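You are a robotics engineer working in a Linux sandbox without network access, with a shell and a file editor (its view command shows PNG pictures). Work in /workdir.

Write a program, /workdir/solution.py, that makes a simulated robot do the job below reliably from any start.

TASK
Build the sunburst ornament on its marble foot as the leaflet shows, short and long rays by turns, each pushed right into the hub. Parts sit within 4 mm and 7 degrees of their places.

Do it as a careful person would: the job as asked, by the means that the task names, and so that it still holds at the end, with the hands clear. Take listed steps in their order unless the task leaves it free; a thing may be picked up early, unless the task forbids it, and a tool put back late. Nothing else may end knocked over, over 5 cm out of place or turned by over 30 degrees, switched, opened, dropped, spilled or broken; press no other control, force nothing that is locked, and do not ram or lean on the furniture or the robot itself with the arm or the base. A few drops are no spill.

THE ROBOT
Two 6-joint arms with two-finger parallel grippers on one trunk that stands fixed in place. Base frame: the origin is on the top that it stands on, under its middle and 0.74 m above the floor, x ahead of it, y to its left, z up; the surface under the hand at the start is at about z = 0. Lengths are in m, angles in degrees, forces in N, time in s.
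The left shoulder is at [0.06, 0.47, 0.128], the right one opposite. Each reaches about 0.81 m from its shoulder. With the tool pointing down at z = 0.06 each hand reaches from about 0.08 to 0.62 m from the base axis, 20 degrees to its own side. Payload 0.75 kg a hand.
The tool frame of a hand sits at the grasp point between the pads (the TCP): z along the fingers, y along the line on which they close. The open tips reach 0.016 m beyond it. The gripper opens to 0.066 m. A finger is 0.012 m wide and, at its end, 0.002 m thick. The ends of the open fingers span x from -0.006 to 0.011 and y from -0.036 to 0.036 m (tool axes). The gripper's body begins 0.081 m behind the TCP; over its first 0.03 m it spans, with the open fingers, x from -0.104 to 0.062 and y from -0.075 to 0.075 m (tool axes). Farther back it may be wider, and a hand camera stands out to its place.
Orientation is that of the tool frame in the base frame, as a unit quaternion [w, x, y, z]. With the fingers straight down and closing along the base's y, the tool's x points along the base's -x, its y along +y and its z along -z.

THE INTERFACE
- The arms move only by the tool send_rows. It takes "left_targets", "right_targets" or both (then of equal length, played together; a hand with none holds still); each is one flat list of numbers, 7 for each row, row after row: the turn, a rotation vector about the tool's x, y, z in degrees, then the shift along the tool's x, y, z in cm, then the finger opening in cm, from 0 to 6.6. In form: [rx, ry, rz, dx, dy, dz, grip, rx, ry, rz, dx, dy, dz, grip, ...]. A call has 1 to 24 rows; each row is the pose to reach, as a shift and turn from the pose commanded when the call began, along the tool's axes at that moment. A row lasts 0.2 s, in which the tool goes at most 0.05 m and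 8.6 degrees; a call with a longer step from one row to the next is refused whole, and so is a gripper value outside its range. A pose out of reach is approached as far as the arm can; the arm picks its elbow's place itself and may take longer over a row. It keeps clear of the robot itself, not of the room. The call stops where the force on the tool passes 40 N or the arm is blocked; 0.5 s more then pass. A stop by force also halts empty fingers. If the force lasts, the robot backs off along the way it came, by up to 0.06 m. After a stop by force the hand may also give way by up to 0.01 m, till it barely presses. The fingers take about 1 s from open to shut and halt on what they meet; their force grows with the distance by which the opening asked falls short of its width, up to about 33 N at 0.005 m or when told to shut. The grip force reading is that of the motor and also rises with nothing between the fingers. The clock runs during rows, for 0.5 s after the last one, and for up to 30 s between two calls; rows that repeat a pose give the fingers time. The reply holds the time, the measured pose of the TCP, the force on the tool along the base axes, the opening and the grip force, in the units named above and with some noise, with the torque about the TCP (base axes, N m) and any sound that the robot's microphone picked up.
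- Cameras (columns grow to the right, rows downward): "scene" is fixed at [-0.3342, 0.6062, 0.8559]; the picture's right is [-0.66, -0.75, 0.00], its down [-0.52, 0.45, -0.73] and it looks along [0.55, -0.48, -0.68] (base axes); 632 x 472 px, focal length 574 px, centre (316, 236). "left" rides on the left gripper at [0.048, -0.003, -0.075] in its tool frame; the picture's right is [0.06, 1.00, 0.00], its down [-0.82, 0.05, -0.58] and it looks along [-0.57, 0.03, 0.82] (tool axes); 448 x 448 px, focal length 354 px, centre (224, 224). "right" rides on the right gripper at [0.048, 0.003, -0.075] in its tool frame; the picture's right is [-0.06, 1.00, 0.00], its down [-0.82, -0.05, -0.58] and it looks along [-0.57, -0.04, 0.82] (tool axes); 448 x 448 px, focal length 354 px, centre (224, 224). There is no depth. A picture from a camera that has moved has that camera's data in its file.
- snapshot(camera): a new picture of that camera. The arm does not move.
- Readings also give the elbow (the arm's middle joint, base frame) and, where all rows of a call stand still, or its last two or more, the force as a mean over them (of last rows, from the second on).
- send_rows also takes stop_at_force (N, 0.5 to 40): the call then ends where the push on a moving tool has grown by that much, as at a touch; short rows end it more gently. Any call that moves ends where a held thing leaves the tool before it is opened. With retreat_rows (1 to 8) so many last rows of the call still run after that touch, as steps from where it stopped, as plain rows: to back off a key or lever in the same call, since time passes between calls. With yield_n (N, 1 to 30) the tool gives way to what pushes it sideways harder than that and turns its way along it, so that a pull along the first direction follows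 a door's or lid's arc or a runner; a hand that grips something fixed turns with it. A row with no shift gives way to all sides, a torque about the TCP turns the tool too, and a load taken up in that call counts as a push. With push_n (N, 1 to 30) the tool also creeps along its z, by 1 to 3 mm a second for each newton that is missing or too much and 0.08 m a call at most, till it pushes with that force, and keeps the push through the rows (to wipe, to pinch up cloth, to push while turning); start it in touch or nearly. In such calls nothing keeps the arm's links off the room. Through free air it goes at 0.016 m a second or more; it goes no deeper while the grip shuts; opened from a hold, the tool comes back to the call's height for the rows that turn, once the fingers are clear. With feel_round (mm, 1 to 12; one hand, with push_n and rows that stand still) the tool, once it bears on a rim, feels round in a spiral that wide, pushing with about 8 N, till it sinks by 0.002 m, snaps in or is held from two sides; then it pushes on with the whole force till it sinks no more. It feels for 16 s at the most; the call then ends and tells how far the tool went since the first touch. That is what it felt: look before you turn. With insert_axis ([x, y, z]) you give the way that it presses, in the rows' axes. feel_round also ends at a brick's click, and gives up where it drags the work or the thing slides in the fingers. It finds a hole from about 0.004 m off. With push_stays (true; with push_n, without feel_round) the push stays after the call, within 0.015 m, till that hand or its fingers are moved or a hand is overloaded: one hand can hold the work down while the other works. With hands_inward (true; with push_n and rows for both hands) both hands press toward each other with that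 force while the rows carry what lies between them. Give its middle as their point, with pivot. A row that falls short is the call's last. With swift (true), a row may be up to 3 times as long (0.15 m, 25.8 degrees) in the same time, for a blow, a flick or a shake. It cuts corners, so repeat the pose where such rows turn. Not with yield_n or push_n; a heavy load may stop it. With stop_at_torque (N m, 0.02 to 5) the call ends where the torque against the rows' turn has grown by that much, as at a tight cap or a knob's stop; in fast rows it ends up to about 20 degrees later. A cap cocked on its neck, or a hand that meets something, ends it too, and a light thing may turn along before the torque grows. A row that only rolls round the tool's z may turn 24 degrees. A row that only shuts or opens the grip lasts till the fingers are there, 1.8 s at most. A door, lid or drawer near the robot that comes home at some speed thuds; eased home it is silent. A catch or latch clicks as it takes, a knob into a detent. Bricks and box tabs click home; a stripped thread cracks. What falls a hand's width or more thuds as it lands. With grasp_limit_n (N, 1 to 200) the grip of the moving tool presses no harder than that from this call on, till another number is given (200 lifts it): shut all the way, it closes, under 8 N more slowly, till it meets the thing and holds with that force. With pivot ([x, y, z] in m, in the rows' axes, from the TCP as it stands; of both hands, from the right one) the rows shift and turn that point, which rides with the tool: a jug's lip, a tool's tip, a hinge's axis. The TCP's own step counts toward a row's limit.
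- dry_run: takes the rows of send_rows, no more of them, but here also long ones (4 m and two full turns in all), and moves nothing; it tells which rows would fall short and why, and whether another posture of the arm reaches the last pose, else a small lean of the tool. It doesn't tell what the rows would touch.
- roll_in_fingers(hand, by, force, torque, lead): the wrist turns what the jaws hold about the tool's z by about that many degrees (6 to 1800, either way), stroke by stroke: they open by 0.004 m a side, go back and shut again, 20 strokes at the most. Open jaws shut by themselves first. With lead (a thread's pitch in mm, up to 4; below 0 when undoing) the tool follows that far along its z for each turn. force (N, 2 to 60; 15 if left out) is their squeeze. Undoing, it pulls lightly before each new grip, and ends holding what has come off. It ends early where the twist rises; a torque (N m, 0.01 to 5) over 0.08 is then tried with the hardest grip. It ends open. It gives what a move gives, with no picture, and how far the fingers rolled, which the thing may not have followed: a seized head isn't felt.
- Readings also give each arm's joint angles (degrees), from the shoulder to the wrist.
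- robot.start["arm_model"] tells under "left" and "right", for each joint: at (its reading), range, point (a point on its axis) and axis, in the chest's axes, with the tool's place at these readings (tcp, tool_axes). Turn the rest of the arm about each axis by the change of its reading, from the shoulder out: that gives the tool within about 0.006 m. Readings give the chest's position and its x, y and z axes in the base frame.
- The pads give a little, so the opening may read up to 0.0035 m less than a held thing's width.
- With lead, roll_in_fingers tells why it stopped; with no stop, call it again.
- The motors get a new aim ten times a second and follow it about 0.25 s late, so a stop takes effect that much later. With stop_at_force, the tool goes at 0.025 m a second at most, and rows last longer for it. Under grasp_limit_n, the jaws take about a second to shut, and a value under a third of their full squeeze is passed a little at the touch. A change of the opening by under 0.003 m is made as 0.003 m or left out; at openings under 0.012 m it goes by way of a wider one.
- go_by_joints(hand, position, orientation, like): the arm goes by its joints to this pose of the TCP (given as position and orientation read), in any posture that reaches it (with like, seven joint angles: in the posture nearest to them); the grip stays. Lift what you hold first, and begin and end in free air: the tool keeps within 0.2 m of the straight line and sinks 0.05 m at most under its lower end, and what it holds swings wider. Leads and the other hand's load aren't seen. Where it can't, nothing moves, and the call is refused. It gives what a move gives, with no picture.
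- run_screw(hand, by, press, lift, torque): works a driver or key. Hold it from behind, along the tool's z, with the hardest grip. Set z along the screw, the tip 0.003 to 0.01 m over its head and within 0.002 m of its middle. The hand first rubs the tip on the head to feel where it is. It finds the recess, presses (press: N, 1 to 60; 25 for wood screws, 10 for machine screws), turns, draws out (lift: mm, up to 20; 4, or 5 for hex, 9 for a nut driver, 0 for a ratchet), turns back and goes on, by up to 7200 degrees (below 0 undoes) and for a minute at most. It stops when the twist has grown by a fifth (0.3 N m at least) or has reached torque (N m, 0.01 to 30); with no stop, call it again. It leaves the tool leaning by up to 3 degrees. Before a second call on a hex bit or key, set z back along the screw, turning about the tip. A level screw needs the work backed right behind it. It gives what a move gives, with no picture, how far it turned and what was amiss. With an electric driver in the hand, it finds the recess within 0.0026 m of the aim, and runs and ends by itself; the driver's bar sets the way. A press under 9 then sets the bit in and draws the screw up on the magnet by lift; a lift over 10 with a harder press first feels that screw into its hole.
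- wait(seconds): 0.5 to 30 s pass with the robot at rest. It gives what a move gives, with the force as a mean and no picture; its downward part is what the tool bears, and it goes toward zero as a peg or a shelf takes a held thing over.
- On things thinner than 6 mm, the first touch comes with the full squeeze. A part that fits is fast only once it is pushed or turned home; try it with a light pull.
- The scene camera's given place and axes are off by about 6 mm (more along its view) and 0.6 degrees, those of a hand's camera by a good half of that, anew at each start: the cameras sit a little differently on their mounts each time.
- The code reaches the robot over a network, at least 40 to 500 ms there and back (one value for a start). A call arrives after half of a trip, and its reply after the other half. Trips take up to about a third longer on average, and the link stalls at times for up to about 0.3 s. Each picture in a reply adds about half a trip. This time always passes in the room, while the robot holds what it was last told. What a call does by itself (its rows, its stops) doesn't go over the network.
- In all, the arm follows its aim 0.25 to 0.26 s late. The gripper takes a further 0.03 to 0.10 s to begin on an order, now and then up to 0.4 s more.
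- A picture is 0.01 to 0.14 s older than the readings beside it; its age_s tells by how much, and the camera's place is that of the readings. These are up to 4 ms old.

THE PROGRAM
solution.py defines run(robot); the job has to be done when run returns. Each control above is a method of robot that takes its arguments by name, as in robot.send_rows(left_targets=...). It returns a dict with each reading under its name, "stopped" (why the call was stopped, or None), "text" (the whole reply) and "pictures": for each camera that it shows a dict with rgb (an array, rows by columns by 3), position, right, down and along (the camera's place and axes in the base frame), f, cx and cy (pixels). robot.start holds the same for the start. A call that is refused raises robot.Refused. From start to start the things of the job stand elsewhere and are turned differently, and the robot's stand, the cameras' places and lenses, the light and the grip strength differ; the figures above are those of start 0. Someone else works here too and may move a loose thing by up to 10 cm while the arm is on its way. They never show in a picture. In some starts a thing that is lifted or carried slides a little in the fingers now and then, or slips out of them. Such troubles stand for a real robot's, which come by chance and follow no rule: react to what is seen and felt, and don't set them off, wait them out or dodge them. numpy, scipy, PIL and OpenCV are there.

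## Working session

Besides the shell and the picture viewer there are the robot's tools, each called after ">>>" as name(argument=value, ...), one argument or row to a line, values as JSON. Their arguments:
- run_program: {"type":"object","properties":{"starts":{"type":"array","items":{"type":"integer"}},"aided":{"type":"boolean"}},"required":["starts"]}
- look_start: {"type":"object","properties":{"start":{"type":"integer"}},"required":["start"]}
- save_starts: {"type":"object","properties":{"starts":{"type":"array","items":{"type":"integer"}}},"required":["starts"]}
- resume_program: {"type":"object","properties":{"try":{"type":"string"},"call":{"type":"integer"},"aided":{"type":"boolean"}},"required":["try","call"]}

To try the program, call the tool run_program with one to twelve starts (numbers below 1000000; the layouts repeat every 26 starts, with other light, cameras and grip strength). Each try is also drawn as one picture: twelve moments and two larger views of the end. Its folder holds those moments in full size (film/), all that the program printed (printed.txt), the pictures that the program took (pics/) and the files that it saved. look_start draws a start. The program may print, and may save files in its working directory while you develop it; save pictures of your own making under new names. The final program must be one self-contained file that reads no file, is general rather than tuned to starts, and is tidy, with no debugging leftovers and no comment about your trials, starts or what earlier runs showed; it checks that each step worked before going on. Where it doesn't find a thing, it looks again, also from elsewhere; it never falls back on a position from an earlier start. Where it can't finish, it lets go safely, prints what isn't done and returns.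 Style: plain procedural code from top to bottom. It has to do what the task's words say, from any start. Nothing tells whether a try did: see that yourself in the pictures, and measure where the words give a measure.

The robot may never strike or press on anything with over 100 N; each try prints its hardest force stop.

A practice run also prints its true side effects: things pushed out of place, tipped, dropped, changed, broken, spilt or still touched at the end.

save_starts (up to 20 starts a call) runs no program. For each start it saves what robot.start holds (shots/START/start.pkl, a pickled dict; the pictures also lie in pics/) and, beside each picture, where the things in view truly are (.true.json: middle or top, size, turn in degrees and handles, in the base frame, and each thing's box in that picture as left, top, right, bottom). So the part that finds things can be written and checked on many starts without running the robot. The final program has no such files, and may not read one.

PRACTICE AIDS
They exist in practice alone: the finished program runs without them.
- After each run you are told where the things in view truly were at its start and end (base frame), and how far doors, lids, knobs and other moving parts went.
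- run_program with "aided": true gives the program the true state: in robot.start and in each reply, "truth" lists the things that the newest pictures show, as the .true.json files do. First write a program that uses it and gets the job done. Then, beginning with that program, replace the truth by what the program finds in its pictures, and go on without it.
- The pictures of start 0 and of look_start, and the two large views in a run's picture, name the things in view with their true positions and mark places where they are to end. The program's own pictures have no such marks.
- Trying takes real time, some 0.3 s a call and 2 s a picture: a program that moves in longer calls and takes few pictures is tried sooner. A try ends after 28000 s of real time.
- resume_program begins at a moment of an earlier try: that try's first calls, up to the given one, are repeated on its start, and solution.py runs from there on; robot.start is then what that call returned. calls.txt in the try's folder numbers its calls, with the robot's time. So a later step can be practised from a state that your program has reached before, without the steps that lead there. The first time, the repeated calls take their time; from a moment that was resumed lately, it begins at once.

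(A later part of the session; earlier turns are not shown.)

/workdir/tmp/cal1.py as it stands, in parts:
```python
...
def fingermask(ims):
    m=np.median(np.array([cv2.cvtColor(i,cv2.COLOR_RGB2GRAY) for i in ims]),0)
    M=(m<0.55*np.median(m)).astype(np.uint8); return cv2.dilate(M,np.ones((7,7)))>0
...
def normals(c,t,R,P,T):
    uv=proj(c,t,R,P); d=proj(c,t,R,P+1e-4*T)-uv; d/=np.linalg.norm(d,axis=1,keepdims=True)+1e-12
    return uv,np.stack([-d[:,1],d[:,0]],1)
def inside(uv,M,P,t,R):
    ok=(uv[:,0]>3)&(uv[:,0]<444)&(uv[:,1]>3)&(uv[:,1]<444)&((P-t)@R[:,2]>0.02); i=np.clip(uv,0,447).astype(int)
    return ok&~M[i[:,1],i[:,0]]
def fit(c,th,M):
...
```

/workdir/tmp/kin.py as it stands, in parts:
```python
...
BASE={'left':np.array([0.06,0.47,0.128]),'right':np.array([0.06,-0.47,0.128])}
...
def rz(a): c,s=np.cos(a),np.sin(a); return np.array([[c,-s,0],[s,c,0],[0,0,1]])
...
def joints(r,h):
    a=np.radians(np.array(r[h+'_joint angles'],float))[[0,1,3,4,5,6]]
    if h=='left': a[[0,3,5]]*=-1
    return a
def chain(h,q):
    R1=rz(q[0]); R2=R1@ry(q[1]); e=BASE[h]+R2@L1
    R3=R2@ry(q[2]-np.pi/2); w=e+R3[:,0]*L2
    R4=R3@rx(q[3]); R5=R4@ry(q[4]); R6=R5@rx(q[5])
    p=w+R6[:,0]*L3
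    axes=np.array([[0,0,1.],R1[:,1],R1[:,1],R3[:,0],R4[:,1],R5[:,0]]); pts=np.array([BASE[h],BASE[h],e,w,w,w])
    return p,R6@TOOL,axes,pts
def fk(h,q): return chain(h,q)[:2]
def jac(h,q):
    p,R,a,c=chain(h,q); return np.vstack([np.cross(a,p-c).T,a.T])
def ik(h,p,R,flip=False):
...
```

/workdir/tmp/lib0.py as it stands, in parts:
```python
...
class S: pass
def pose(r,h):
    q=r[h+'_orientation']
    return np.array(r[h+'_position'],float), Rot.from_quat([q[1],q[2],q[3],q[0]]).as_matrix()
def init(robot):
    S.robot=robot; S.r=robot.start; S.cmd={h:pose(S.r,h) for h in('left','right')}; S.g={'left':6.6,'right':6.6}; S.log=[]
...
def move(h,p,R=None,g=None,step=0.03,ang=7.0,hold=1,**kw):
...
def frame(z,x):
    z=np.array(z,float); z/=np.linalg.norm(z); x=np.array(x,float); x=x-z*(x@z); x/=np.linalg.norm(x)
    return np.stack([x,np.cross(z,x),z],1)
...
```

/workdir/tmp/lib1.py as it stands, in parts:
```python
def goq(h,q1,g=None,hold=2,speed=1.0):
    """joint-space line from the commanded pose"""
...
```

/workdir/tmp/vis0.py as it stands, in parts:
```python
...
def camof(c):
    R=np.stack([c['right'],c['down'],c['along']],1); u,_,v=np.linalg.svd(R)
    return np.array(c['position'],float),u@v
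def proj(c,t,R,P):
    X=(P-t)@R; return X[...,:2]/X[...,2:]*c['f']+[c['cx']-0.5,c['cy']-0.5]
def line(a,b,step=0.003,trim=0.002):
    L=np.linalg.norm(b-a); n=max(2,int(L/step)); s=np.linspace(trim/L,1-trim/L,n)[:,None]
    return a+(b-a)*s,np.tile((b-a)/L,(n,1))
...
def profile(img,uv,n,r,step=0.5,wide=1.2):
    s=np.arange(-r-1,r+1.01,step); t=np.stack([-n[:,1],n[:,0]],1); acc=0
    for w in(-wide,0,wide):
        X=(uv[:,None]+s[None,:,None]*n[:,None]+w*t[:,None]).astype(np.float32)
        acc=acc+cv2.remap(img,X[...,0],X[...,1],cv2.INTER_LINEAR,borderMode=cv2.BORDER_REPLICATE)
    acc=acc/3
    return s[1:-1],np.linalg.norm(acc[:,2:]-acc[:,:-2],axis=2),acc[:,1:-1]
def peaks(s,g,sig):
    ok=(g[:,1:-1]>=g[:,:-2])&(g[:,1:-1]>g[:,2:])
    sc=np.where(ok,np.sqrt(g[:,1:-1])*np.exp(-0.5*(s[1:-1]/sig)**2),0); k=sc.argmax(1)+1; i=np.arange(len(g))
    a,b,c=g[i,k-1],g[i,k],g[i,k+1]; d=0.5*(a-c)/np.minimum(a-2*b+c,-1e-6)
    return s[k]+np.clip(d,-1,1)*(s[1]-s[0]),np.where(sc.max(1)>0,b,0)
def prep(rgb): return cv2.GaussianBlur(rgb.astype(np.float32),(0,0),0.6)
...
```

View /workdir/tmp/m.png

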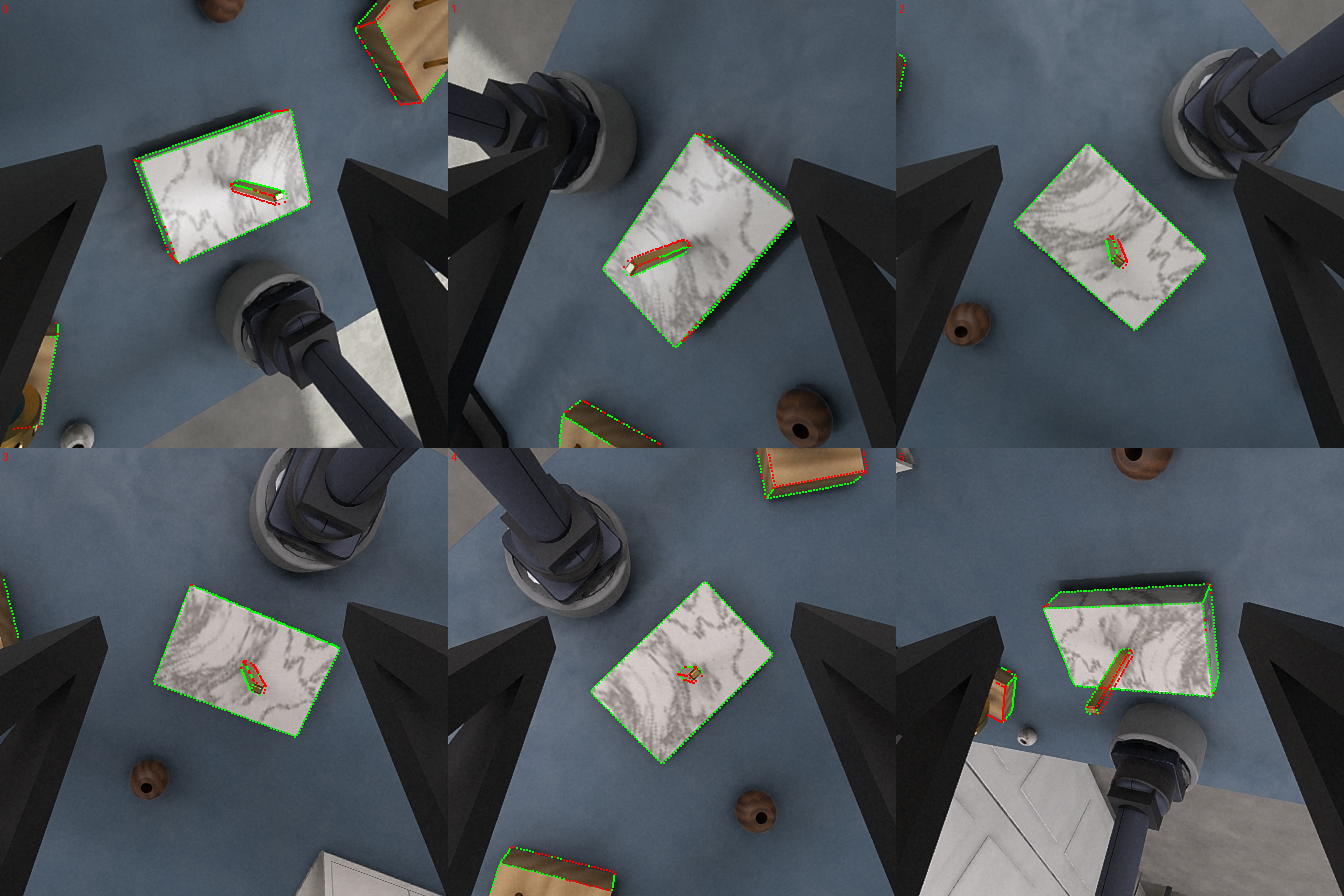

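```bash
cd /workdir; cat > tmp/cal2.py <<'E'
import sys; sys.path.insert(0,'tmp')
from cal1 import *
def box_fixed(eye,lo,hi,N):
    P=[];T=[];K=[]
    B=[np.array(lo,float),np.array(hi,float)]
    front=[[eye[a]<lo[a],eye[a]>hi[a]] for a in range(3)]
    for a in range(3):
        b,c=(a+1)%3,(a+2)%3; s=np.linspace(0.06,0.94,N[a])
        for i in(0,1):
            for j in(0,1):
                k=int(front[b][i])+int(front[c][j])
                p=np.zeros((N[a],3));p[:,b]=B[i][b];p[:,c]=B[j][c];p[:,a]=lo[a]+s*(hi[a]-lo[a])
                bot=a!=2 and p[0,2]==lo[2]
                P.append(p);T.append(np.tile(np.eye(3)[a],(N[a],1)));K+=[(k+2*bot)*(k>0)]*N[a]
    return np.vstack(P),np.vstack(T),np.array(K)
def scene(eye,g):
    th=[((0.14,g['fy'],0),-np.pi/2,[-g['fl'],-g['fw'],g['fb']],[g['fl'],g['fw'],g['hf']],(40,26,8)),((0.14,g['fy'],0),-np.pi/2,[-g['px'],-g['py'],g['hf']],[g['px'],g['py'],0.103],(1,1,25)),
     ((g['rx'],g['ry'],0),g['ra'],[-g['rl'],-g['rw'],0],[g['rl'],g['rw'],g['rh']],(40,26,6)),((g['hx'],g['hy'],0),g['ha'],[-g['hl'],-g['hw'],0],[g['hl'],g['hw'],g['hh']],(25,25,6))]
    out=[]
    for k,(c,yaw,lo,hi,N) in enumerate(th):
        R=rz(yaw); c=np.array(c); P,T,K=box_fixed(R.T@(eye-c),lo,hi,N)
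        if k==1: K=K*(K==1)*(T[:,2]>0)
        out.append((P@R.T+c,T@R.T,K,np.full(len(K),k)))
    return [np.concatenate(x) for x in zip(*out)]
def bundle(views,g,free,scene,radii,MM,damp=None):
    for r in radii:
        ng=len(free); H=np.zeros((ng,ng)); b=np.zeros(ng); back=[]
        for v in views:
            c,t,R=v['c'],v['t'],v['R']; P,T,K,I=scene(t,g); uv,n=normals(c,t,R,P,T); ok=inside(uv,MM[v['h']],P,t,R)&(K>0)
            P,T,K,I,uv,n=[x[ok] for x in(P,T,K,I,uv,n)]
            s,gr,_=profile(v['img'],uv,n,r); d,st=peaks(s,gr,r); w=(st>6)*np.where(K>=3,0.1,1)*np.where(K==2,0.3,1)/(1+(d/(0.3*r))**2)**2
            J=np.stack([((proj(c,t+e[:3],Rot.from_rotvec(e[3:]).as_matrix()@R,P)-uv)*n).sum(1)/1e-5 for e in np.eye(6)*1e-5],1)
            Jg=np.stack([((proj(c,t,R,scene(t,{**g,k:g[k]+1e-5})[0][ok])-uv)*n).sum(1)/1e-5 for k in free],1)
            A=J.T@(J*w[:,None])+np.eye(6)*50; B=J.T@(Jg*w[:,None]); a=J.T@(w*d); Ai=np.linalg.inv(A)
            H+=Jg.T@(Jg*w[:,None])-B.T@Ai@B; b+=Jg.T@(w*d)-B.T@Ai@a; back.append((Ai,B,a)); v.update(A=A,uv=uv,d=d,w=w,I=I,K=K,st=st)
        x=np.linalg.solve(H+np.eye(ng)*1e3,b)
        for k,dx in zip(free,x): g[k]+=dx*1.3
        for v,(Ai,B,a) in zip(views,back):
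            e=Ai@(a-B@x)*1.3; v['t']=v['t']+e[:3]; v['R']=Rot.from_rotvec(e[3:]).as_matrix()@v['R']
    print({k:round(1000*float(g[k]),2) for k in free}); print('med resid',np.median(np.concatenate([np.abs(v['d'][v['w']>0.05]) for v in views])))
if __name__=='__main__':
    out,th=pickle.load(open(sys.argv[1]+'/fit.pkl','rb'))
    MM={h:fingermask([o[1]['rgb'] for o in out if o[0]==h]) for h in('left','right')}
    views=[dict(h=h,c=c,t=t,R=R,img=prep(c['rgb']),r=r) for h,c,t,R,D,r in out]
    g=dict(fy=th[0][0][1],fl=0.07,fw=0.045,fb=0.0,hf=0.03,px=0.0035,py=0.0035,rx=th[2][0][0],ry=th[2][0][1],ra=th[2][1],rl=.09,rw=.05,rh=0.026,hx=th[3][0][0],hy=th[3][0][1],ha=th[3][1],hl=.045,hw=.04,hh=0.023)
    bundle(views,g,[k for k in g if k not in('fy','fl')],scene,[5,5,4,4,3,3,2,2,2,2,2,2],MM)
    for v in views: del v['img']
    pickle.dump((views,g),open(sys.argv[1]+'/fit2.pkl','wb'))
E
time python3 tmp/cal2.py runs/006_start0
cat > tmp/cal3.py <<'E'
import sys; sys.path.insert(0,'tmp')
from cal1 import *
from scipy.optimize import least_squares
def mount(views):
    T=[];Rs=[]
    for v in views:
        p,R=fk(v['h'],joints(v['r']['move'],v['h'])); t,Rc=camof(v['c']); T.append(R.T@(t-p)); Rs.append(R.T@Rc)
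    return np.mean(T,0),Rot.from_matrix(Rs).mean().as_matrix()
def grav(h,q):
    p,R,a,c=chain(h,q); e=c[2]; w=c[3]; z=np.array([0,0,-9.81])
    M=[((BASE[h]+e)/2,0.8,1),((e+w)/2,0.7,2),(w+R[:,2]*0.08,0.7,5)]
    return np.array([sum(np.cross(x-c[j],m*z)@a[j] for x,m,k in M if k>=j) for j in range(6)])
views,g=pickle.load(open(sys.argv[1]+'/fit2.pkl','rb'))
for h in('left','right'):
    V=[v for v in views if v['h']==h]; mt,mR=mount(V); print(h,mt*1000,mR.round(4).tolist())
    for v in V:
        t,Rc=camof(v['c']); R=Rc@mR.T; v['q']=ik(h,t-R@mt,R); v['g']=grav(h,v['q']); v['L']=np.linalg.cholesky(v['A']).T
        v['s']=np.sign(v['r']['qc']-v['q'])
    def pred(x,v,use):
        q=v['q']+x[:6]+(x[12:18]*v['g'] if 'g' in use else 0)+(x[18:24]*np.tanh(v['g']/0.1) if 'b' in use else 0)+(x[24:30]*v['s'] if 's' in use else 0)
        p,R=fk(h,q)
        if 'B' in use:
            B=Rot.from_rotvec(x[33:36]).as_matrix(); p=BASE[h]+B@(p-BASE[h])+x[30:33]; R=B@R
        return p+R@(mt+x[6:9]),R@Rot.from_rotvec(x[9:12]).as_matrix()@mR
    def res(x,use,raw=False):
        o=[]
        for v in V:
            t,R=pred(x,v,use); e=np.r_[t-v['t'],Rot.from_matrix(R@v['R'].T).as_rotvec()]; o.append(e if raw else v['L']@e)
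        return np.array(o) if raw else np.r_[np.concatenate(o),x*30]
    for use in['','g','gb','gs','gB','gbsB']:
        s=least_squares(res,np.zeros(36),args=(use,),x_scale=0.01); x=s.x; e=res(x,use,True)
        print(use,'cost',round(s.cost),'rms mm',1000*e[:,:3].std(0),'deg',np.degrees(e[:,3:].std(0)))
        print('    off',np.degrees(x[:6]),'mt',1000*x[6:9],'mR',np.degrees(x[9:12]),*[f'{k} {np.degrees(x[i:i+6])}' for k,i in(('g',12),('b',18),('s',24)) if k in use],*(['B',1000*x[30:33],np.degrees(x[33:36])] if 'B' in use else []))
E
python3 tmp/cal3.py runs/006_start0
```

```text
{'fw': 44.92, 'fb': -0.57, 'hf': 28.82, 'px': 3.94, 'py': 2.96, 'rx': 235.67, 'ry': -284.19, 'ra': -1071.68, 'rl': 90.56, 'rw': 50.23, 'rh': 25.78, 'hx': 66.82, 'hy': 239.0, 'ha': -2133.52, 'hl': 45.05, 'hw': 39.96, 'hh': 18.89}
med resid 0.09071576595306396
left [ 47.95  -2.87 -74.97] [[0.0608, -0.8164, -0.5742], [0.9982, 0.0498, 0.0348], [0.0002, -0.5753, 0.818]]
 cost 451 rms mm [0.58 0.74 0.51] deg [0.13 0.13 0.08]
    off [ 0.64  0.32  0.27 -0.58  0.92  1.01] mt [0.59 0.44 0.92] mR [-0.41 -0.42  1.01]
g cost 419 rms mm [0.6  0.77 0.49] deg [0.14 0.12 0.07]
    off [ 0.65  0.23  0.   -0.6   0.97  1.01] mt [0.36 0.4  1.75] mR [-0.43 -0.35  1.01] g [-0.    0.    0.08  0.35  0.32  0.  ]
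gb cost 399 rms mm [0.59 0.75 0.5 ] deg [0.13 0.13 0.08]
    off [ 0.65  0.1  -0.03 -0.6   0.95  1.01] mt [0.39 0.43 1.62] mR [-0.43 -0.35  1.01] g [-0.    0.    0.11  0.65  0.11  0.  ] b [ 0.    0.1  -0.03 -0.07  0.03  0.  ]
gs cost 337 rms mm [0.66 0.79 0.5 ] deg [0.15 0.13 0.08]
    off [ 0.68  0.2   0.   -0.63  1.03  1.03] mt [0.29 0.54 2.25] mR [-0.42 -0.35  1.03] g [ 0.    0.    0.06  0.34  0.42 -0.  ] s [ 0.03  0.01  0.    0.01  0.01 -0.01]
gB cost 142 rms mm [0.78 0.65 0.47] deg [0.12 0.14 0.05]
    off [ 0.15 -1.24  0.72 -0.93  1.02  0.85] mt [0.31 0.23 1.76] mR [-0.3  -0.39  0.85] g [ 0.    0.02 -0.09  0.11  0.23  0.  ] B [ 4.61  0.19 -2.43] [ 1.03 -0.04  0.15]
gbsB cost 131 rms mm [0.79 0.64 0.46] deg [0.12 0.14 0.05]
    off [ 0.16 -0.64  0.32 -0.91  1.03  0.86] mt [0.32 0.27 1.76] mR [-0.3  -0.4   0.86] g [ 0.    0.02 -0.06  0.19  0.18 -0.  ] b [ 0.   -0.64  0.32 -0.02  0.01 -0.  ] s [ 0.    0.01  0.   -0.01  0.01  0.  ] B [ 4.44  0.11 -2.45] [ 1.06 -0.01  0.16]
right [ 47.92   2.93 -74.43] [[-0.0603, -0.8163, -0.5745], [0.9982, -0.0493, -0.0347], [-0.0, -0.5755, 0.8178]]
 cost 345 rms mm [0.75 0.79 0.51] deg [0.16 0.15 0.05]
    off [-1.28  0.1   0.02  2.58  1.16 -1.44] mt [ 0.75 -0.61  3.74] mR [ 0.42  0.33 -1.44]
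g cost 276 rms mm [0.76 0.82 0.47] deg [0.16 0.14 0.05]
    off [-1.32 -0.28  0.62  2.63  1.13 -1.46] mt [ 0.47 -0.73  4.77] mR [ 0.42  0.42 -1.45] g [ 0.    0.04 -0.17  0.5   0.71  0.  ]
gb cost 274 rms mm [0.77 0.82 0.47] deg [0.16 0.14 0.05]
    off [-1.32 -0.14  0.36  2.63  1.13 -1.46] mt [ 0.48 -0.73  4.76] mR [ 0.42  0.42 -1.46] g [ 0.    0.03 -0.2   0.48  0.88 -0.  ] b [-0.   -0.14  0.36  0.   -0.03  0.  ]
gs cost 252 rms mm [0.75 0.83 0.47] deg [0.16 0.14 0.06]
    off [-1.32 -0.28  0.82  2.64  1.1  -1.46] mt [ 0.43 -0.79  4.81] mR [ 0.41  0.44 -1.46] g [ 0.    0.03 -0.22  0.55  0.88  0.  ] s [ 0.   -0.01 -0.01  0.01  0.01 -0.  ]
gB cost 103 rms mm [0.8  0.85 0.54] deg [0.17 0.16 0.03]
    off [-0.38  0.11  0.51  2.61  1.2  -1.2 ] mt [ 0.8  -0.23  3.42] mR [ 0.23  0.34 -1.2 ] g [-0.   -0.01 -0.23 -0.1   0.21  0.  ] B [ 3.95 -1.93 -2.71] [ 0.04 -0.02 -0.38]
gbsB cost 93 rms mm [0.84 0.86 0.57] deg [0.17 0.17 0.03]
    off [-0.35  0.11  0.34  2.62  1.18 -1.16] mt [ 0.84 -0.11  3.51] mR [ 0.22  0.34 -1.16] g [-0.   -0.01 -0.28 -0.08  0.08  0.  ] b [-0.    0.11  0.34  0.02  0.05  0.  ] s [ 0.   -0.01 -0.    0.    0.    0.01] B [ 4.48 -2.09 -2.69] [ 0.16 -0.07 -0.35]
real	0m20.985s
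user	0m19.291s
sys	0m1.871s
```

```bash
cd /workdir; cat > tmp/e4.py <<'E'
def run(robot):
    init(robot); rng=np.random.default_rng(1)
    move('left',S.cmd['left'][0]+[-0.03,0,0.1])
    h='right'
    q=ik(h,np.array([0.25,-0.1,0.22]),frame([0,0.4,-1],[0,-1,0])); goq(h,q,hold=3); print(np.degrees(q))
    def rep(tag,qc):
        print(tag,'t',S.r['t'],'cmd-q0',np.degrees(qc-q).round(2),'meas-q0',np.degrees(joints(S.r,h)-q).round(2),'F',S.r[h+'_contact_force'],S.r[h+'_wrist_torque'])
    rep('first',q)
    for w in(1,3,10): S.r=robot.wait(seconds=w); rep('wait',q)
    for d in [0.2,0.4,0.6,0.8,1.0,1.5,2,3,4,3.5,3,2.5,2,1.5,1,0,-1]:
        qc=q+np.radians(d); goq(h,qc,hold=1); rep('step',qc)
    for w in(1,3): S.r=robot.wait(seconds=w); rep('wait',qc)
    t0=time.time()
    r=robot.dry_run(right_targets=[0,0,0,0,0,5,6.6, 0,0,0,0,0,-50,6.6, 0,0,0,0,0,5,6.6,0,0,0,30,0,10,6.6, 0,0,0,0,0,5,6.6]); print(r,time.time()-t0)
    r=robot.dry_run(right_targets=[0,0,0,0,0,5,6.6]); print(r,time.time()-t0)
E
cat tmp/kin.py tmp/lib0.py tmp/lib1.py tmp/e4.py > solution.py
```

```text
(no output)
```

>>> run_program(
  starts=[0],
)

```text
start 0: the program ran to its end; ended at 45 s after 26 calls; force stops 0; side effects: none; picture: runs/007_start0/film.png
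truly, at the start (base frame, m): large bead middle [0.284, -0.04, 0.016], turned -83.0 degrees; small bead middle [-0.032, 0.208, 0.011], turned -84.0 degrees; round hub middle [0.067, 0.238, 0.064], turned -122.0 degrees; short ray middle [0.181, -0.237, 0.049], turned -61.0 degrees; long ray middle [0.237, -0.234, 0.066], turned -61.0 degrees; short ray middle [0.202, -0.276, 0.049], turned -61.0 degrees; long ray middle [0.256, -0.271, 0.066], turned -61.0 degrees; short ray middle [0.223, -0.315, 0.049], turned -61.0 degrees; long ray middle [0.281, -0.309, 0.066], turned -61.0 degrees; short ray middle [0.244, -0.353, 0.049], turned -61.0 degrees; leaflet middle [0.409, 0.375, 0.133], turned -92.0 degrees; ray holder middle [0.235, -0.283, 0.014], turned -61.0 degrees; marble foot middle [0.14, 0.0, 0.053], turned -90.0 degrees; hub holder middle [0.067, 0.238, 0.019], turned -122.0 degrees
truly, at the end (base frame, m): large bead middle [0.284, -0.04, 0.016], turned -83.0 degrees; small bead middle [-0.032, 0.208, 0.011], turned -84.0 degrees; round hub middle [0.067, 0.238, 0.064], turned -122.0 degrees; short ray middle [0.181, -0.237, 0.049], turned -61.0 degrees; long ray middle [0.237, -0.234, 0.066], turned -61.0 degrees; short ray middle [0.202, -0.276, 0.049], turned -61.0 degrees; long ray middle [0.256, -0.271, 0.066], turned -61.0 degrees; short ray middle [0.223, -0.315, 0.049], turned -61.0 degrees; long ray middle [0.281, -0.309, 0.066], turned -61.0 degrees; short ray middle [0.244, -0.353, 0.049], turned -61.0 degrees; leaflet middle [0.409, 0.375, 0.133], turned -92.0 degrees; marble foot middle [0.14, 0.0, 0.053], turned -90.0 degrees; ray holder middle [0.235, -0.283, 0.014], turned -61.0 degrees; hub holder middle [0.067, 0.238, 0.019],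 turned -122.0 degrees
 -0.06]
step t 25.8 cmd-q0 [0.8 0.8 0.8 0.8 0.8 0.8] meas-q0 [0.71 0.54 0.69 0.24 0.57 0.82] F [1.2, 1.2, 3.6] [-0.07, -0.07, 0.01]
step t 26.9 cmd-q0 [1. 1. 1. 1. 1. 1.] meas-q0 [0.91 0.84 0.69 0.54 1.07 0.92] F [-1.4, -1.6, 0.0] [0.22, -0.27, -0.05]
step t 27.9 cmd-q0 [1.5 1.5 1.5 1.5 1.5 1.5] meas-q0 [1.51 1.24 1.39 0.74 1.17 1.72] F [0.3, 0.2, 4.1] [0.05, -0.17, -0.01]
step t 29.0 cmd-q0 [2. 2. 2. 2. 2. 2.] meas-q0 [2.01 1.74 1.69 1.34 1.97 2.12] F [0.0, 1.2, 2.3] [0.24, -0.29, -0.08]
step t 30.1 cmd-q0 [3. 3. 3. 3. 3. 3.] meas-q0 [3.01 2.74 2.79 2.24 2.87 3.02] F [-0.6, -1.1, 2.6] [0.29, -0.24, -0.11]
step t 31.2 cmd-q0 [4. 4. 4. 4. 4. 4.] meas-q0 [4.01 3.84 3.59 3.44 3.67 4.02] F [0.0, 0.3, 3.1] [0.24, -0.27, -0.05]
step t 32.3 cmd-q0 [3.5 3.5 3.5 3.5 3.5 3.5] meas-q0 [3.71 3.84 3.59 3.14 3.77 3.72] F [-0.4, 0.3, -1.3] [-0.22, 0.26, 0.04]
step t 33.3 cmd-q0 [3. 3. 3. 3. 3. 3.] meas-q0 [3.11 3.84 3.19 2.64 3.67 3.22] F [-1.4, 0.4, -4.0] [-0.2, 0.27, 0.04]
step t 34.4 cmd-q0 [2.5 2.5 2.5 2.5 2.5 2.5] meas-q0 [2.71 3.54 2.79 1.94 2.87 3.12] F [2.2, 2.5, -5.0] [-0.21, 0.26, 0.04]
step t 35.5 cmd-q0 [2. 2. 2. 2. 2. 2.] meas-q0 [2.11 3.04 2.29 1.84 2.47 2.22] F [0.9, 1.7, -5.0] [-0.25, 0.28, 0.04]
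step t 36.6 cmd-q0 [1.5 1.5 1.5 1.5 1.5 1.5] meas-q0 [1.81 2.74 1.59 1.14 2.07 1.82] F [1.1, 2.7, -5.3] [-0.07, 0.2, 0.02]
step t 37.7 cmd-q0 [1. 1. 1. 1. 1. 1.] meas-q0 [1.21 2.24 1.09 0.64 1.77 1.32] F [1.8, 2.1, -4.5] [-0.19, 0.21, 0.03]
step t 38.8 cmd-q0 [0. 0. 0. 0. 0. 0.] meas-q0 [ 0.31  0.84  0.69 -0.56  0.37  0.52] F [1.5, 3.1, -4.4] [-0.24, 0.27, 0.01]
step t 39.9 cmd-q0 [-1. -1. -1. -1. -1. -1.] meas-q0 [-0.79 -0.16 -0.61 -1.56 -0.53 -0.48] F [2.5, 4.9, -2.6] [-0.34, 0.16, 0.05]
wait t 41.5 cmd-q0 [-1. -1. -1. -1. -1. -1.] meas-q0 [-0.89 -0.36 -0.61 -1.56 -0.93 -0.68] F [5.4, 7.8, 1.6] [-0.31, 0.12, 0.04]
wait t 45.1 cmd-q0 [-1. -1. -1. -1. -1. -1.] meas-q0 [-0.89 -0.46 -0.61 -1.46 -0.93 -0.68] F [4.2, 6.5, 0.2] [-0.32, 0.06, 0.04]
{'stopped': None, 'text': 'right hand would fall short: row 2, 3 (row 2: joint 5 at its end (1 is at the shoulder); short by 0.221 m and 0.0 degrees; another posture of the arm reaches the last pose)', 'right hand would fall short': 'row 2, 3 (row 2: joint 5 at its end (1 is at the shoulder); short by 0.221 m and 0.0 degrees; another posture of the arm reaches the last pose)', 'pictures': {}} 1.1836390495300293
{'stopped': None, 'text': 'every row is in reach', 'every row is in reach': '', 'pictures': {}} 1.4480431079864502
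```

```bash
cd /workdir; cat $(ls -d runs/* | tail -1)/printed.txt | cut -c1-1500 | head -24
```

```text
[ 57.2892  -1.3442  95.9134  12.5627  67.3275 -35.7179]
first t 5.5 cmd-q0 [0. 0. 0. 0. 0. 0.] meas-q0 [ 0.21  0.24 -0.61 -0.66  0.37  0.42] F [-0.7, 0.2, 4.7] [-0.37, 0.12, 0.11]
wait t 7.2 cmd-q0 [0. 0. 0. 0. 0. 0.] meas-q0 [ 0.21  0.24 -0.61 -0.66  0.27  0.42] F [-0.1, 0.0, 3.8] [-0.35, 0.1, 0.03]
wait t 10.8 cmd-q0 [0. 0. 0. 0. 0. 0.] meas-q0 [ 0.21  0.34 -0.51 -0.66  0.27  0.42] F [-0.4, -1.3, 2.6] [-0.27, 0.05, 0.11]
wait t 21.4 cmd-q0 [0. 0. 0. 0. 0. 0.] meas-q0 [ 0.21  0.44 -0.41 -0.56  0.17  0.42] F [-0.6, -0.6, 1.7] [-0.13, 0.03, 0.01]
step t 22.5 cmd-q0 [0.2 0.2 0.2 0.2 0.2 0.2] meas-q0 [ 0.21  0.44 -0.11 -0.36  0.17  0.42] F [2.7, 2.7, 3.6] [-0.32, 0.09, 0.07]
step t 23.6 cmd-q0 [0.4 0.4 0.4 0.4 0.4 0.4] meas-q0 [ 0.31  0.44  0.09 -0.16  0.27  0.52] F [0.5, 1.1, 3.1] [0.16, -0.23, -0.01]
step t 24.7 cmd-q0 [0.6 0.6 0.6 0.6 0.6 0.6] meas-q0 [0.61 0.54 0.29 0.04 0.57 0.82] F [-0.8, -1.2, 1.6] [0.21, -0.31, -0.06]
step t 25.8 cmd-q0 [0.8 0.8 0.8 0.8 0.8 0.8] meas-q0 [0.71 0.54 0.69 0.24 0.57 0.82] F [1.2, 1.2, 3.6] [-0.07, -0.07, 0.01]
step t 26.9 cmd-q0 [1. 1. 1. 1. 1. 1.] meas-q0 [0.91 0.84 0.69 0.54 1.07 0.92] F [-1.4, -1.6, 0.0] [0.22, -0.27, -0.05]
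step t 27.9 cmd-q0 [1.5 1.5 1.5 1.5 1.5 1.5] meas-q0 [1.51 1.24 1.39 0.74 1.17 1.72] F [0.3, 0.2, 4.1] [0.05, -0.17, -0.01]
step t 29.0 cmd-q0 [2. 2. 2. 2. 2. 2.] meas-q0 [2.01 1.74 1.69 1.34 1.97 2.12] F [0.0, 1.2, 2.3] [0.24, -0.29, -0.08]
step t 30.1 cmd-q0 [3. 3. 3. 3. 3. 3.] meas-q0 [3.01 2.74 2.79 2.24 2.87 3.02] F [-0.6, -1.1, 2.6] [0.29, -0.24, -0.11]
step t 31.2 cmd-q0 [4. 4. 4. 4. 4. 4.] meas-q0 [4.01 3.84 3.59 3.44 3.67 4.02] F [0.0, 0.3, 3.1] [0.24, -0.27, -0.05]
step t 32.3 cmd-q0 [3.5 3.5 3.5 3.5 3.5 3.5] meas-q0 [3.71 3.84 3.59 3.14 3.77 3.72] F [-0.4, 0.3, -1.3] [-0.22, 0.26, 0.04]
step t 33.3 cmd-q0 [3. 3. 3. 3. 3. 3.] meas-q0 [3.11 3.84 3.19 2.64 3.67 3.22] F [-1.4, 0.4, -4.0] [-0.2, 0.27, 0.04]
step t 34.4 cmd-q0 [2.5 2.5 2.5 2.5 2.5 2.5] meas-q0 [2.71 3.54 2.79 1.94 2.87 3.12] F [2.2, 2.5, -5.0] [-0.21, 0.26, 0.04]
step t 35.5 cmd-q0 [2. 2. 2. 2. 2. 2.] meas-q0 [2.11 3.04 2.29 1.84 2.47 2.22] F [0.9, 1.7, -5.0] [-0.25, 0.28, 0.04]
step t 36.6 cmd-q0 [1.5 1.5 1.5 1.5 1.5 1.5] meas-q0 [1.81 2.74 1.59 1.14 2.07 1.82] F [1.1, 2.7, -5.3] [-0.07, 0.2, 0.02]
step t 37.7 cmd-q0 [1. 1. 1. 1. 1. 1.] meas-q0 [1.21 2.24 1.09 0.64 1.77 1.32] F [1.8, 2.1, -4.5] [-0.19, 0.21, 0.03]
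step t 38.8 cmd-q0 [0. 0. 0. 0. 0. 0.] meas-q0 [ 0.31  0.84  0.69 -0.56  0.37  0.52] F [1.5, 3.1, -4.4] [-0.24, 0.27, 0.01]
step t 39.9 cmd-q0 [-1. -1. -1. -1. -1. -1.] meas-q0 [-0.79 -0.16 -0.61 -1.56 -0.53 -0.48] F [2.5, 4.9, -2.6] [-0.34, 0.16, 0.05]
wait t 41.5 cmd-q0 [-1. -1. -1. -1. -1. -1.] meas-q0 [-0.89 -0.36 -0.61 -1.56 -0.93 -0.68] F [5.4, 7.8, 1.6] [-0.31, 0.12, 0.04]
wait t 45.1 cmd-q0 [-1. -1. -1. -1. -1. -1.] meas-q0 [-0.89 -0.46 -0.61 -1.46 -0.93 -0.68] F [4.2, 6.5, 0.2] [-0.32, 0.06, 0.04]
```

```bash
cd /workdir; cat >> tmp/lib1.py <<'E'
def qfine(r,h):
    q0=joints(r,h); p,R=pose(r,h); p1,R1,a,c=chain(h,q0); J=jac(h,q0)
    Je=np.zeros((3,6)); Je[:,:2]=np.cross(a[:2],c[2]-c[:2]).T
    A=np.vstack([J[:3]/0.00012,J[3:]/0.0008,np.eye(6)/0.0006]); b=np.r_[(p-p1)/0.00012,Rot.from_matrix(R@R1.T).as_rotvec()/0.0008,np.zeros(6)]
    return q0+np.linalg.lstsq(A,b,rcond=None)[0]
def sendq(h,qs,g=None,**kw):
    p0,R0=S.cmd[h]; rows=[]; g=S.g[h] if g is None else g
    for q in qs:
        p,R=fk(h,q); rows+=list(Rot.from_matrix(R0.T@R).as_rotvec(degrees=True))+list(100*R0.T@(p-p0))+[g]
    S.r=S.robot.send_rows(**{h+'_targets':[float(x) for x in rows]},**kw); S.cmd[h]=(p,R); S.g[h]=g
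    if S.r['stopped'] or 'out of reach' in S.r['text']:
        print('TROUBLE',S.r['stopped'],[l for l in S.r['text'].split('\n') if 'reach' in l]); S.cmd[h]=pose(S.r,h)
    return qfine(S.r,h)
E
cat > tmp/e5.py <<'E'
def run(robot):
    init(robot); rng=np.random.default_rng(1)
    move('left',S.cmd['left'][0]+[-0.03,0,0.1])
    h='right'
    q=ik(h,np.array([0.25,-0.1,0.22]),frame([0,0.4,-1],[0,-1,0])); goq(h,q,hold=3)
    D=[]
    for d in list(np.arange(0,2.5,0.05))+list(np.arange(2.5,0,-0.05))+[0]*10:
        qc=q+np.radians(d); qm=sendq(h,[qc]); D.append(np.r_[S.r['t'],d,np.degrees(qm-q),S.r[h+'_contact_force'],S.r[h+'_position']])
    E=[]
    for k in range(24):
        tq=q+np.radians(rng.normal(size=6)*0.6); sendq(h,[tq+np.radians(rng.normal(size=6)*1.0)]*2)
        n=[0,6,12,20][k%4]
        qm=sendq(h,[tq+np.radians(1.2)*(1-i/n)*(-1)**i for i in range(n)]+[tq]*2); E.append(np.r_[n,np.degrees(qm-tq)])
    pickle.dump((np.array(D),np.array(E)),open('d.pkl','wb'))
E
cat tmp/kin.py tmp/lib0.py tmp/lib1.py tmp/e5.py > solution.py; python3 -c "import matplotlib"
```

```text
Traceback (most recent call last):
  File "<string>", line 1, in <module>
    import matplotlib
ModuleNotFoundError: No module named 'matplotlib'
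```

>>> run_program(
  starts=[0],
)

```text
start 0: the program ran to its end; ended at 196 s after 160 calls; force stops 0; side effects: none; picture: runs/008_start0/film.png
truly, at the start (base frame, m): large bead middle [0.284, -0.04, 0.016], turned -83.0 degrees; small bead middle [-0.032, 0.208, 0.011], turned -84.0 degrees; round hub middle [0.067, 0.238, 0.064], turned -122.0 degrees; short ray middle [0.181, -0.237, 0.049], turned -61.0 degrees; long ray middle [0.237, -0.234, 0.066], turned -61.0 degrees; short ray middle [0.202, -0.276, 0.049], turned -61.0 degrees; long ray middle [0.256, -0.271, 0.066], turned -61.0 degrees; short ray middle [0.223, -0.315, 0.049], turned -61.0 degrees; long ray middle [0.281, -0.309, 0.066], turned -61.0 degrees; short ray middle [0.244, -0.353, 0.049], turned -61.0 degrees; leaflet middle [0.409, 0.375, 0.133], turned -92.0 degrees; ray holder middle [0.235, -0.283, 0.014], turned -61.0 degrees; marble foot middle [0.14, 0.0, 0.053], turned -90.0 degrees; hub holder middle [0.067, 0.238, 0.019], turned -122.0 degrees
truly, at the end (base frame, m): large bead middle [0.284, -0.04, 0.016], turned -83.0 degrees; small bead middle [-0.032, 0.208, 0.011], turned -84.0 degrees; round hub middle [0.067, 0.238, 0.064], turned -122.0 degrees; short ray middle [0.181, -0.237, 0.049], turned -61.0 degrees; long ray middle [0.237, -0.234, 0.066], turned -61.0 degrees; short ray middle [0.202, -0.276, 0.049], turned -61.0 degrees; long ray middle [0.256, -0.271, 0.066], turned -61.0 degrees; short ray middle [0.223, -0.315, 0.049], turned -61.0 degrees; long ray middle [0.281, -0.309, 0.066], turned -61.0 degrees; short ray middle [0.244, -0.353, 0.049], turned -61.0 degrees; leaflet middle [0.409, 0.375, 0.133], turned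 -92.0 degrees; marble foot middle [0.14, 0.0, 0.053], turned -90.0 degrees; ray holder middle [0.235, -0.283, 0.014], turned -61.0 degrees; hub holder middle [0.067, 0.238, 0.019], turned -122.0 degrees
```

```bash
cd /workdir; cat > tmp/plot.py <<'E'
import numpy as np, cv2
COL=[(200,0,0),(0,150,0),(0,0,220),(200,130,0),(160,0,160),(0,150,150),(0,0,0)]
def plot(panels,out='tmp/m.png',cols=3,w=420,h=300):
    W=np.full((h*((len(panels)+cols-1)//cols),w*cols,3),255,np.uint8)
    for k,(title,curves) in enumerate(panels):
        im=W[h*(k//cols):h*(k//cols+1),w*(k%cols):w*(k%cols+1)]
        X=np.concatenate([c[0] for c in curves]);Y=np.concatenate([c[1] for c in curves]); x0,x1,y0,y1=X.min(),X.max()+1e-9,Y.min(),Y.max()+1e-9
        f=lambda x,y:(int(40+(x-x0)/(x1-x0)*(w-50)),int(h-20-(y-y0)/(y1-y0)*(h-45)))
        for y in np.linspace(y0,y1,5): cv2.line(im,f(x0,y),f(x1,y),(220,220,220)); cv2.putText(im,f'{y:.3g}',(0,f(x0,y)[1]),0,0.35,(0,0,0))
        for x in np.linspace(x0,x1,5): cv2.line(im,f(x,y0),f(x,y1),(220,220,220)); cv2.putText(im,f'{x:.3g}',(f(x,y0)[0]-15,h-5),0,0.35,(0,0,0))
        cv2.putText(im,title,(50,14),0,0.45,(0,0,0))
        for j,c in enumerate(curves):
            P=[f(x,y) for x,y in zip(c[0],c[1])]
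            for a in P: cv2.circle(im,a,1,COL[j%7],-1)
            if len(c)<3:
                for a,b in zip(P,P[1:]): cv2.line(im,a,b,COL[j%7])
    cv2.imwrite(out,W[...,::-1])
E
cat > tmp/t.py <<'E'
import sys; sys.path.insert(0,'tmp')
from plot import *; import pickle,glob
np.set_printoptions(precision=2,suppress=True,linewidth=170)
D,E=pickle.load(open(sorted(glob.glob('runs/*/d.pkl'))[-1],'rb'))
plot([(f'j{j}',[(D[:,1],D[:,2+j]),(D[:,1],D[:,1])]) for j in range(6)])
for n in(0,6,12,20): e=E[E[:,0]==n,1:]; print(n,e.mean(0),e.std(0))
print(D[-10:,-3:]*1000)
E
python3 tmp/t.py
```

```text
0 [ 0.09  0.22  0.27 -0.46 -0.03  0.19] [0.14 0.4  0.41 0.16 0.25 0.14]
6 [ 0.05  0.44  0.09 -0.56  0.12  0.03] [0.13 0.11 0.11 0.12 0.15 0.17]
12 [ 0.04  0.45 -0.19 -0.45  0.2  -0.04] [0.11 0.13 0.12 0.11 0.13 0.18]
20 [ 0.01  0.38  0.02 -0.45  0.2   0.03] [0.06 0.1  0.11 0.04 0.15 0.1 ]
[[ 249.9 -100.6  210.1]
 [ 250.  -100.6  210.3]
 [ 250.  -100.5  210.6]
 [ 250.2 -100.5  210.7]
 [ 250.2 -100.5  210.9]
 [ 250.2 -100.5  211.1]
 [ 250.3 -100.6  211.3]
 [ 250.3 -100.6  211.5]
 [ 250.3 -100.6  211.6]
 [ 250.4 -100.6  211.8]]
```

View /workdir/tmp/m.png

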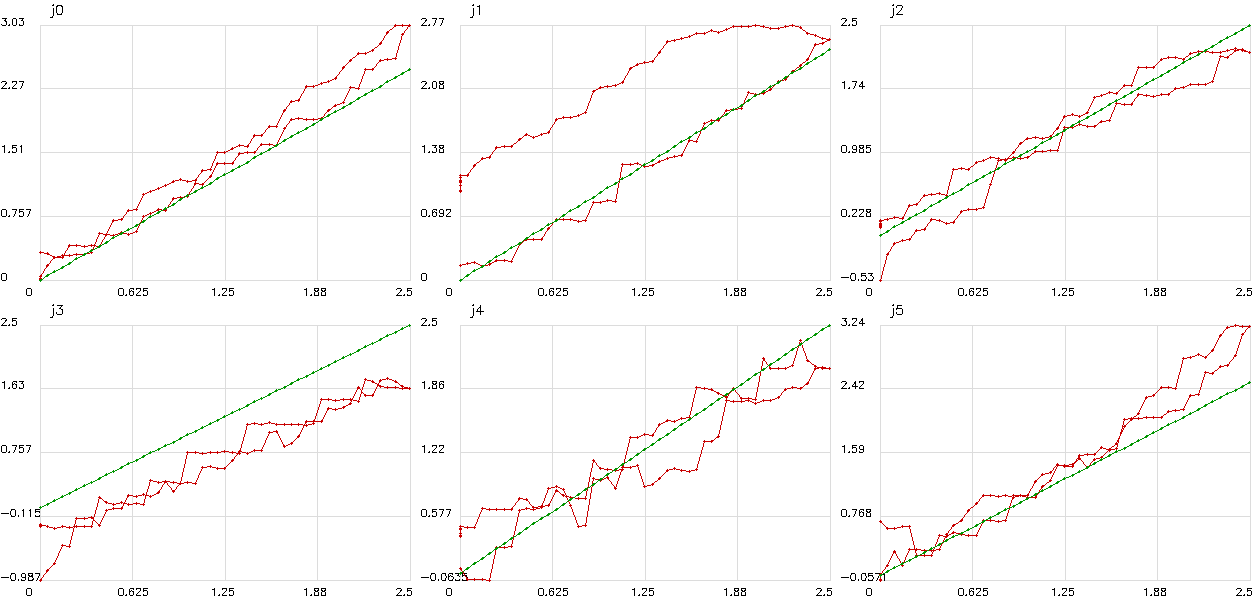

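```bash
cd /workdir; cat > tmp/e5.py <<'E'
def run(robot):
    init(robot); rng=np.random.default_rng(1)
    h='right'
    q=ik(h,np.array([0.25,-0.1,0.22]),frame([0,0.4,-1],[0,-1,0])); goq(h,q,hold=3); p0,R0=fk(h,q)
    D=[]
    def go(row,n):
        for i in range(n):
            S.r=robot.send_rows(right_targets=row+[6.6]); p,R=S.cmd[h]; S.cmd[h]=(p+R@np.array(row[3:6])/100,R@Rot.from_rotvec(row[:3],degrees=True).as_matrix())
            qc=ik(h,*S.cmd[h]); qm=qfine(S.r,h); pm,Rm=fk(h,qm)
            D.append(np.r_[S.r['t'],np.degrees(qc-q),np.degrees(qm-q),R0.T@(S.cmd[h][0]-p0)*1000,R0.T@(pm-p0)*1000])
    go([0,0,0,0,0,0],10); go([0,0,0,0,0.004,0],30); go([0,0,0,0,0.026,0],30); go([0,0,0,0,-0.1,0],9); go([0,0,0,0,0,0],5); go([0.06,0,0,0,0,0],30);go([-0.2,0,0,0,0,0],9)
    pickle.dump(np.array(D),open('d.pkl','wb'))
E
cat tmp/kin.py tmp/lib0.py tmp/lib1.py tmp/e5.py > solution.py
```

```text
(no output)
```

>>> run_program(
  starts=[0],
)

```text
start 0: the program ran to its end; ended at 109 s after 124 calls; force stops 0; side effects: none; picture: runs/009_start0/film.png
truly, at the start (base frame, m): large bead middle [0.284, -0.04, 0.016], turned -83.0 degrees; small bead middle [-0.032, 0.208, 0.011], turned -84.0 degrees; round hub middle [0.067, 0.238, 0.064], turned -122.0 degrees; short ray middle [0.181, -0.237, 0.049], turned -61.0 degrees; long ray middle [0.237, -0.234, 0.066], turned -61.0 degrees; short ray middle [0.202, -0.276, 0.049], turned -61.0 degrees; long ray middle [0.256, -0.271, 0.066], turned -61.0 degrees; short ray middle [0.223, -0.315, 0.049], turned -61.0 degrees; long ray middle [0.281, -0.309, 0.066], turned -61.0 degrees; short ray middle [0.244, -0.353, 0.049], turned -61.0 degrees; leaflet middle [0.409, 0.375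, 0.133], turned -92.0 degrees; ray holder middle [0.235, -0.283, 0.014], turned -61.0 degrees; marble foot middle [0.14, 0.0, 0.053], turned -90.0 degrees; hub holder middle [0.067, 0.238, 0.019], turned -122.0 degrees
truly, at the end (base frame, m): large bead middle [0.284, -0.04, 0.016], turned -83.0 degrees; small bead middle [-0.032, 0.208, 0.011], turned -84.0 degrees; round hub middle [0.067, 0.238, 0.064], turned -122.0 degrees; short ray middle [0.181, -0.237, 0.049], turned -61.0 degrees; long ray middle [0.237, -0.234, 0.066], turned -61.0 degrees; short ray middle [0.202, -0.276, 0.049], turned -61.0 degrees; long ray middle [0.256, -0.271, 0.066], turned -61.0 degrees; short ray middle [0.223, -0.315, 0.049], turned -61.0 degrees; long ray middle [0.281, -0.309, 0.066], turned -61.0 degrees; short ray middle [0.244, -0.353, 0.049], turned -61.0 degrees; leaflet middle [0.409, 0.375, 0.133], turned -92.0 degrees; marble foot middle [0.14, 0.0, 0.053], turned -90.0 degrees; ray holder middle [0.235, -0.283, 0.014], turned -61.0 degrees; hub holder middle [0.067, 0.238, 0.019], turned -122.0 degrees
```

```bash
cd /workdir; cat > tmp/t.py <<'E'
import sys; sys.path.insert(0,'tmp')
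from plot import *; import pickle,glob
D=pickle.load(open(sorted(glob.glob('runs/*/d.pkl'))[-1],'rb')); n=np.arange(len(D))
plot([(f'j{j}',[(n,D[:,7+j]),(n,D[:,1+j])]) for j in range(6)]+[('xyz'[j],[(n,D[:,16+j]),(n,D[:,13+j])]) for j in range(3)],h=260)
E
python3 tmp/t.py
```

```text
(no output)
```

View /workdir/tmp/m.png

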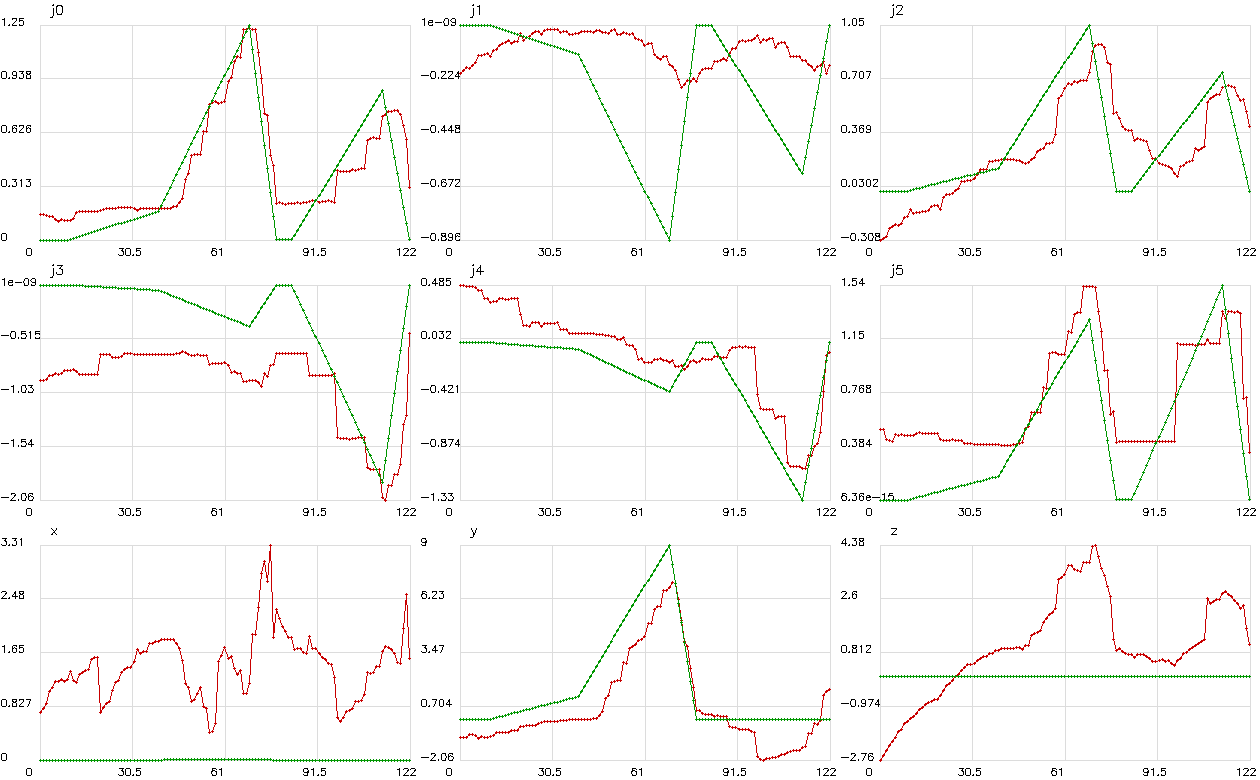

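```bash
cd /workdir; cat > tmp/e6.py <<'E'
import re
def probe(h,qs):
    p0,R0=S.cmd[h]; rows=[]
    for q in qs:
        p,R=fk(h,q); rows+=list(Rot.from_matrix(R0.T@R).as_rotvec(degrees=True))+list(100*R0.T@(p-p0))+[S.g[h]]
    return S.robot.dry_run(**{h+'_targets':[float(x) for x in rows]})['text']
def run(robot):
    init(robot); rng=np.random.default_rng(1)
    move('left',S.cmd['left'][0]+[-0.03,0,0.1])
    h='right'; D=[]
    for home in ([20,0,60,0,60,0],[40,-20,110,0,60,0],[75,10,85,0,70,0]):
        q=np.radians(home); goq(h,q,hold=3)
        if home[0]==20:
            for q5 in range(-160,161,40):
                a=q.copy(); a[5]=np.radians(q5); out=[]
                qs=[q+(a-q)*s for s in(0.25,0.5,0.75,1)]+[a+np.radians([0,0,0,0,3.25*k,0]) for k in range(1,21)]
                print(q5,probe(h,qs)[:140])
            continue
        for k in range(170):
            if home[0]==40: q1=np.radians([rng.uniform(0,100),rng.uniform(-70,30),rng.uniform(90,175),rng.uniform(-90,90),rng.uniform(20,120),rng.uniform(-170,170)])
            else: q1=np.radians([rng.uniform(75,115),rng.uniform(-10,45),rng.uniform(30,110),rng.uniform(-90,90),rng.uniform(20,110),rng.uniform(-170,170)])
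            qs=[q+(q1-q)*s for s in np.arange(1,25)/24]
            try: D.append((np.array(qs),probe(h,qs)))
            except robot.Refused as e: print(e)
    pickle.dump(D,open('d.pkl','wb'))
E
cat tmp/kin.py tmp/lib0.py tmp/lib1.py tmp/e6.py > solution.py
```

```text
(no output)
```

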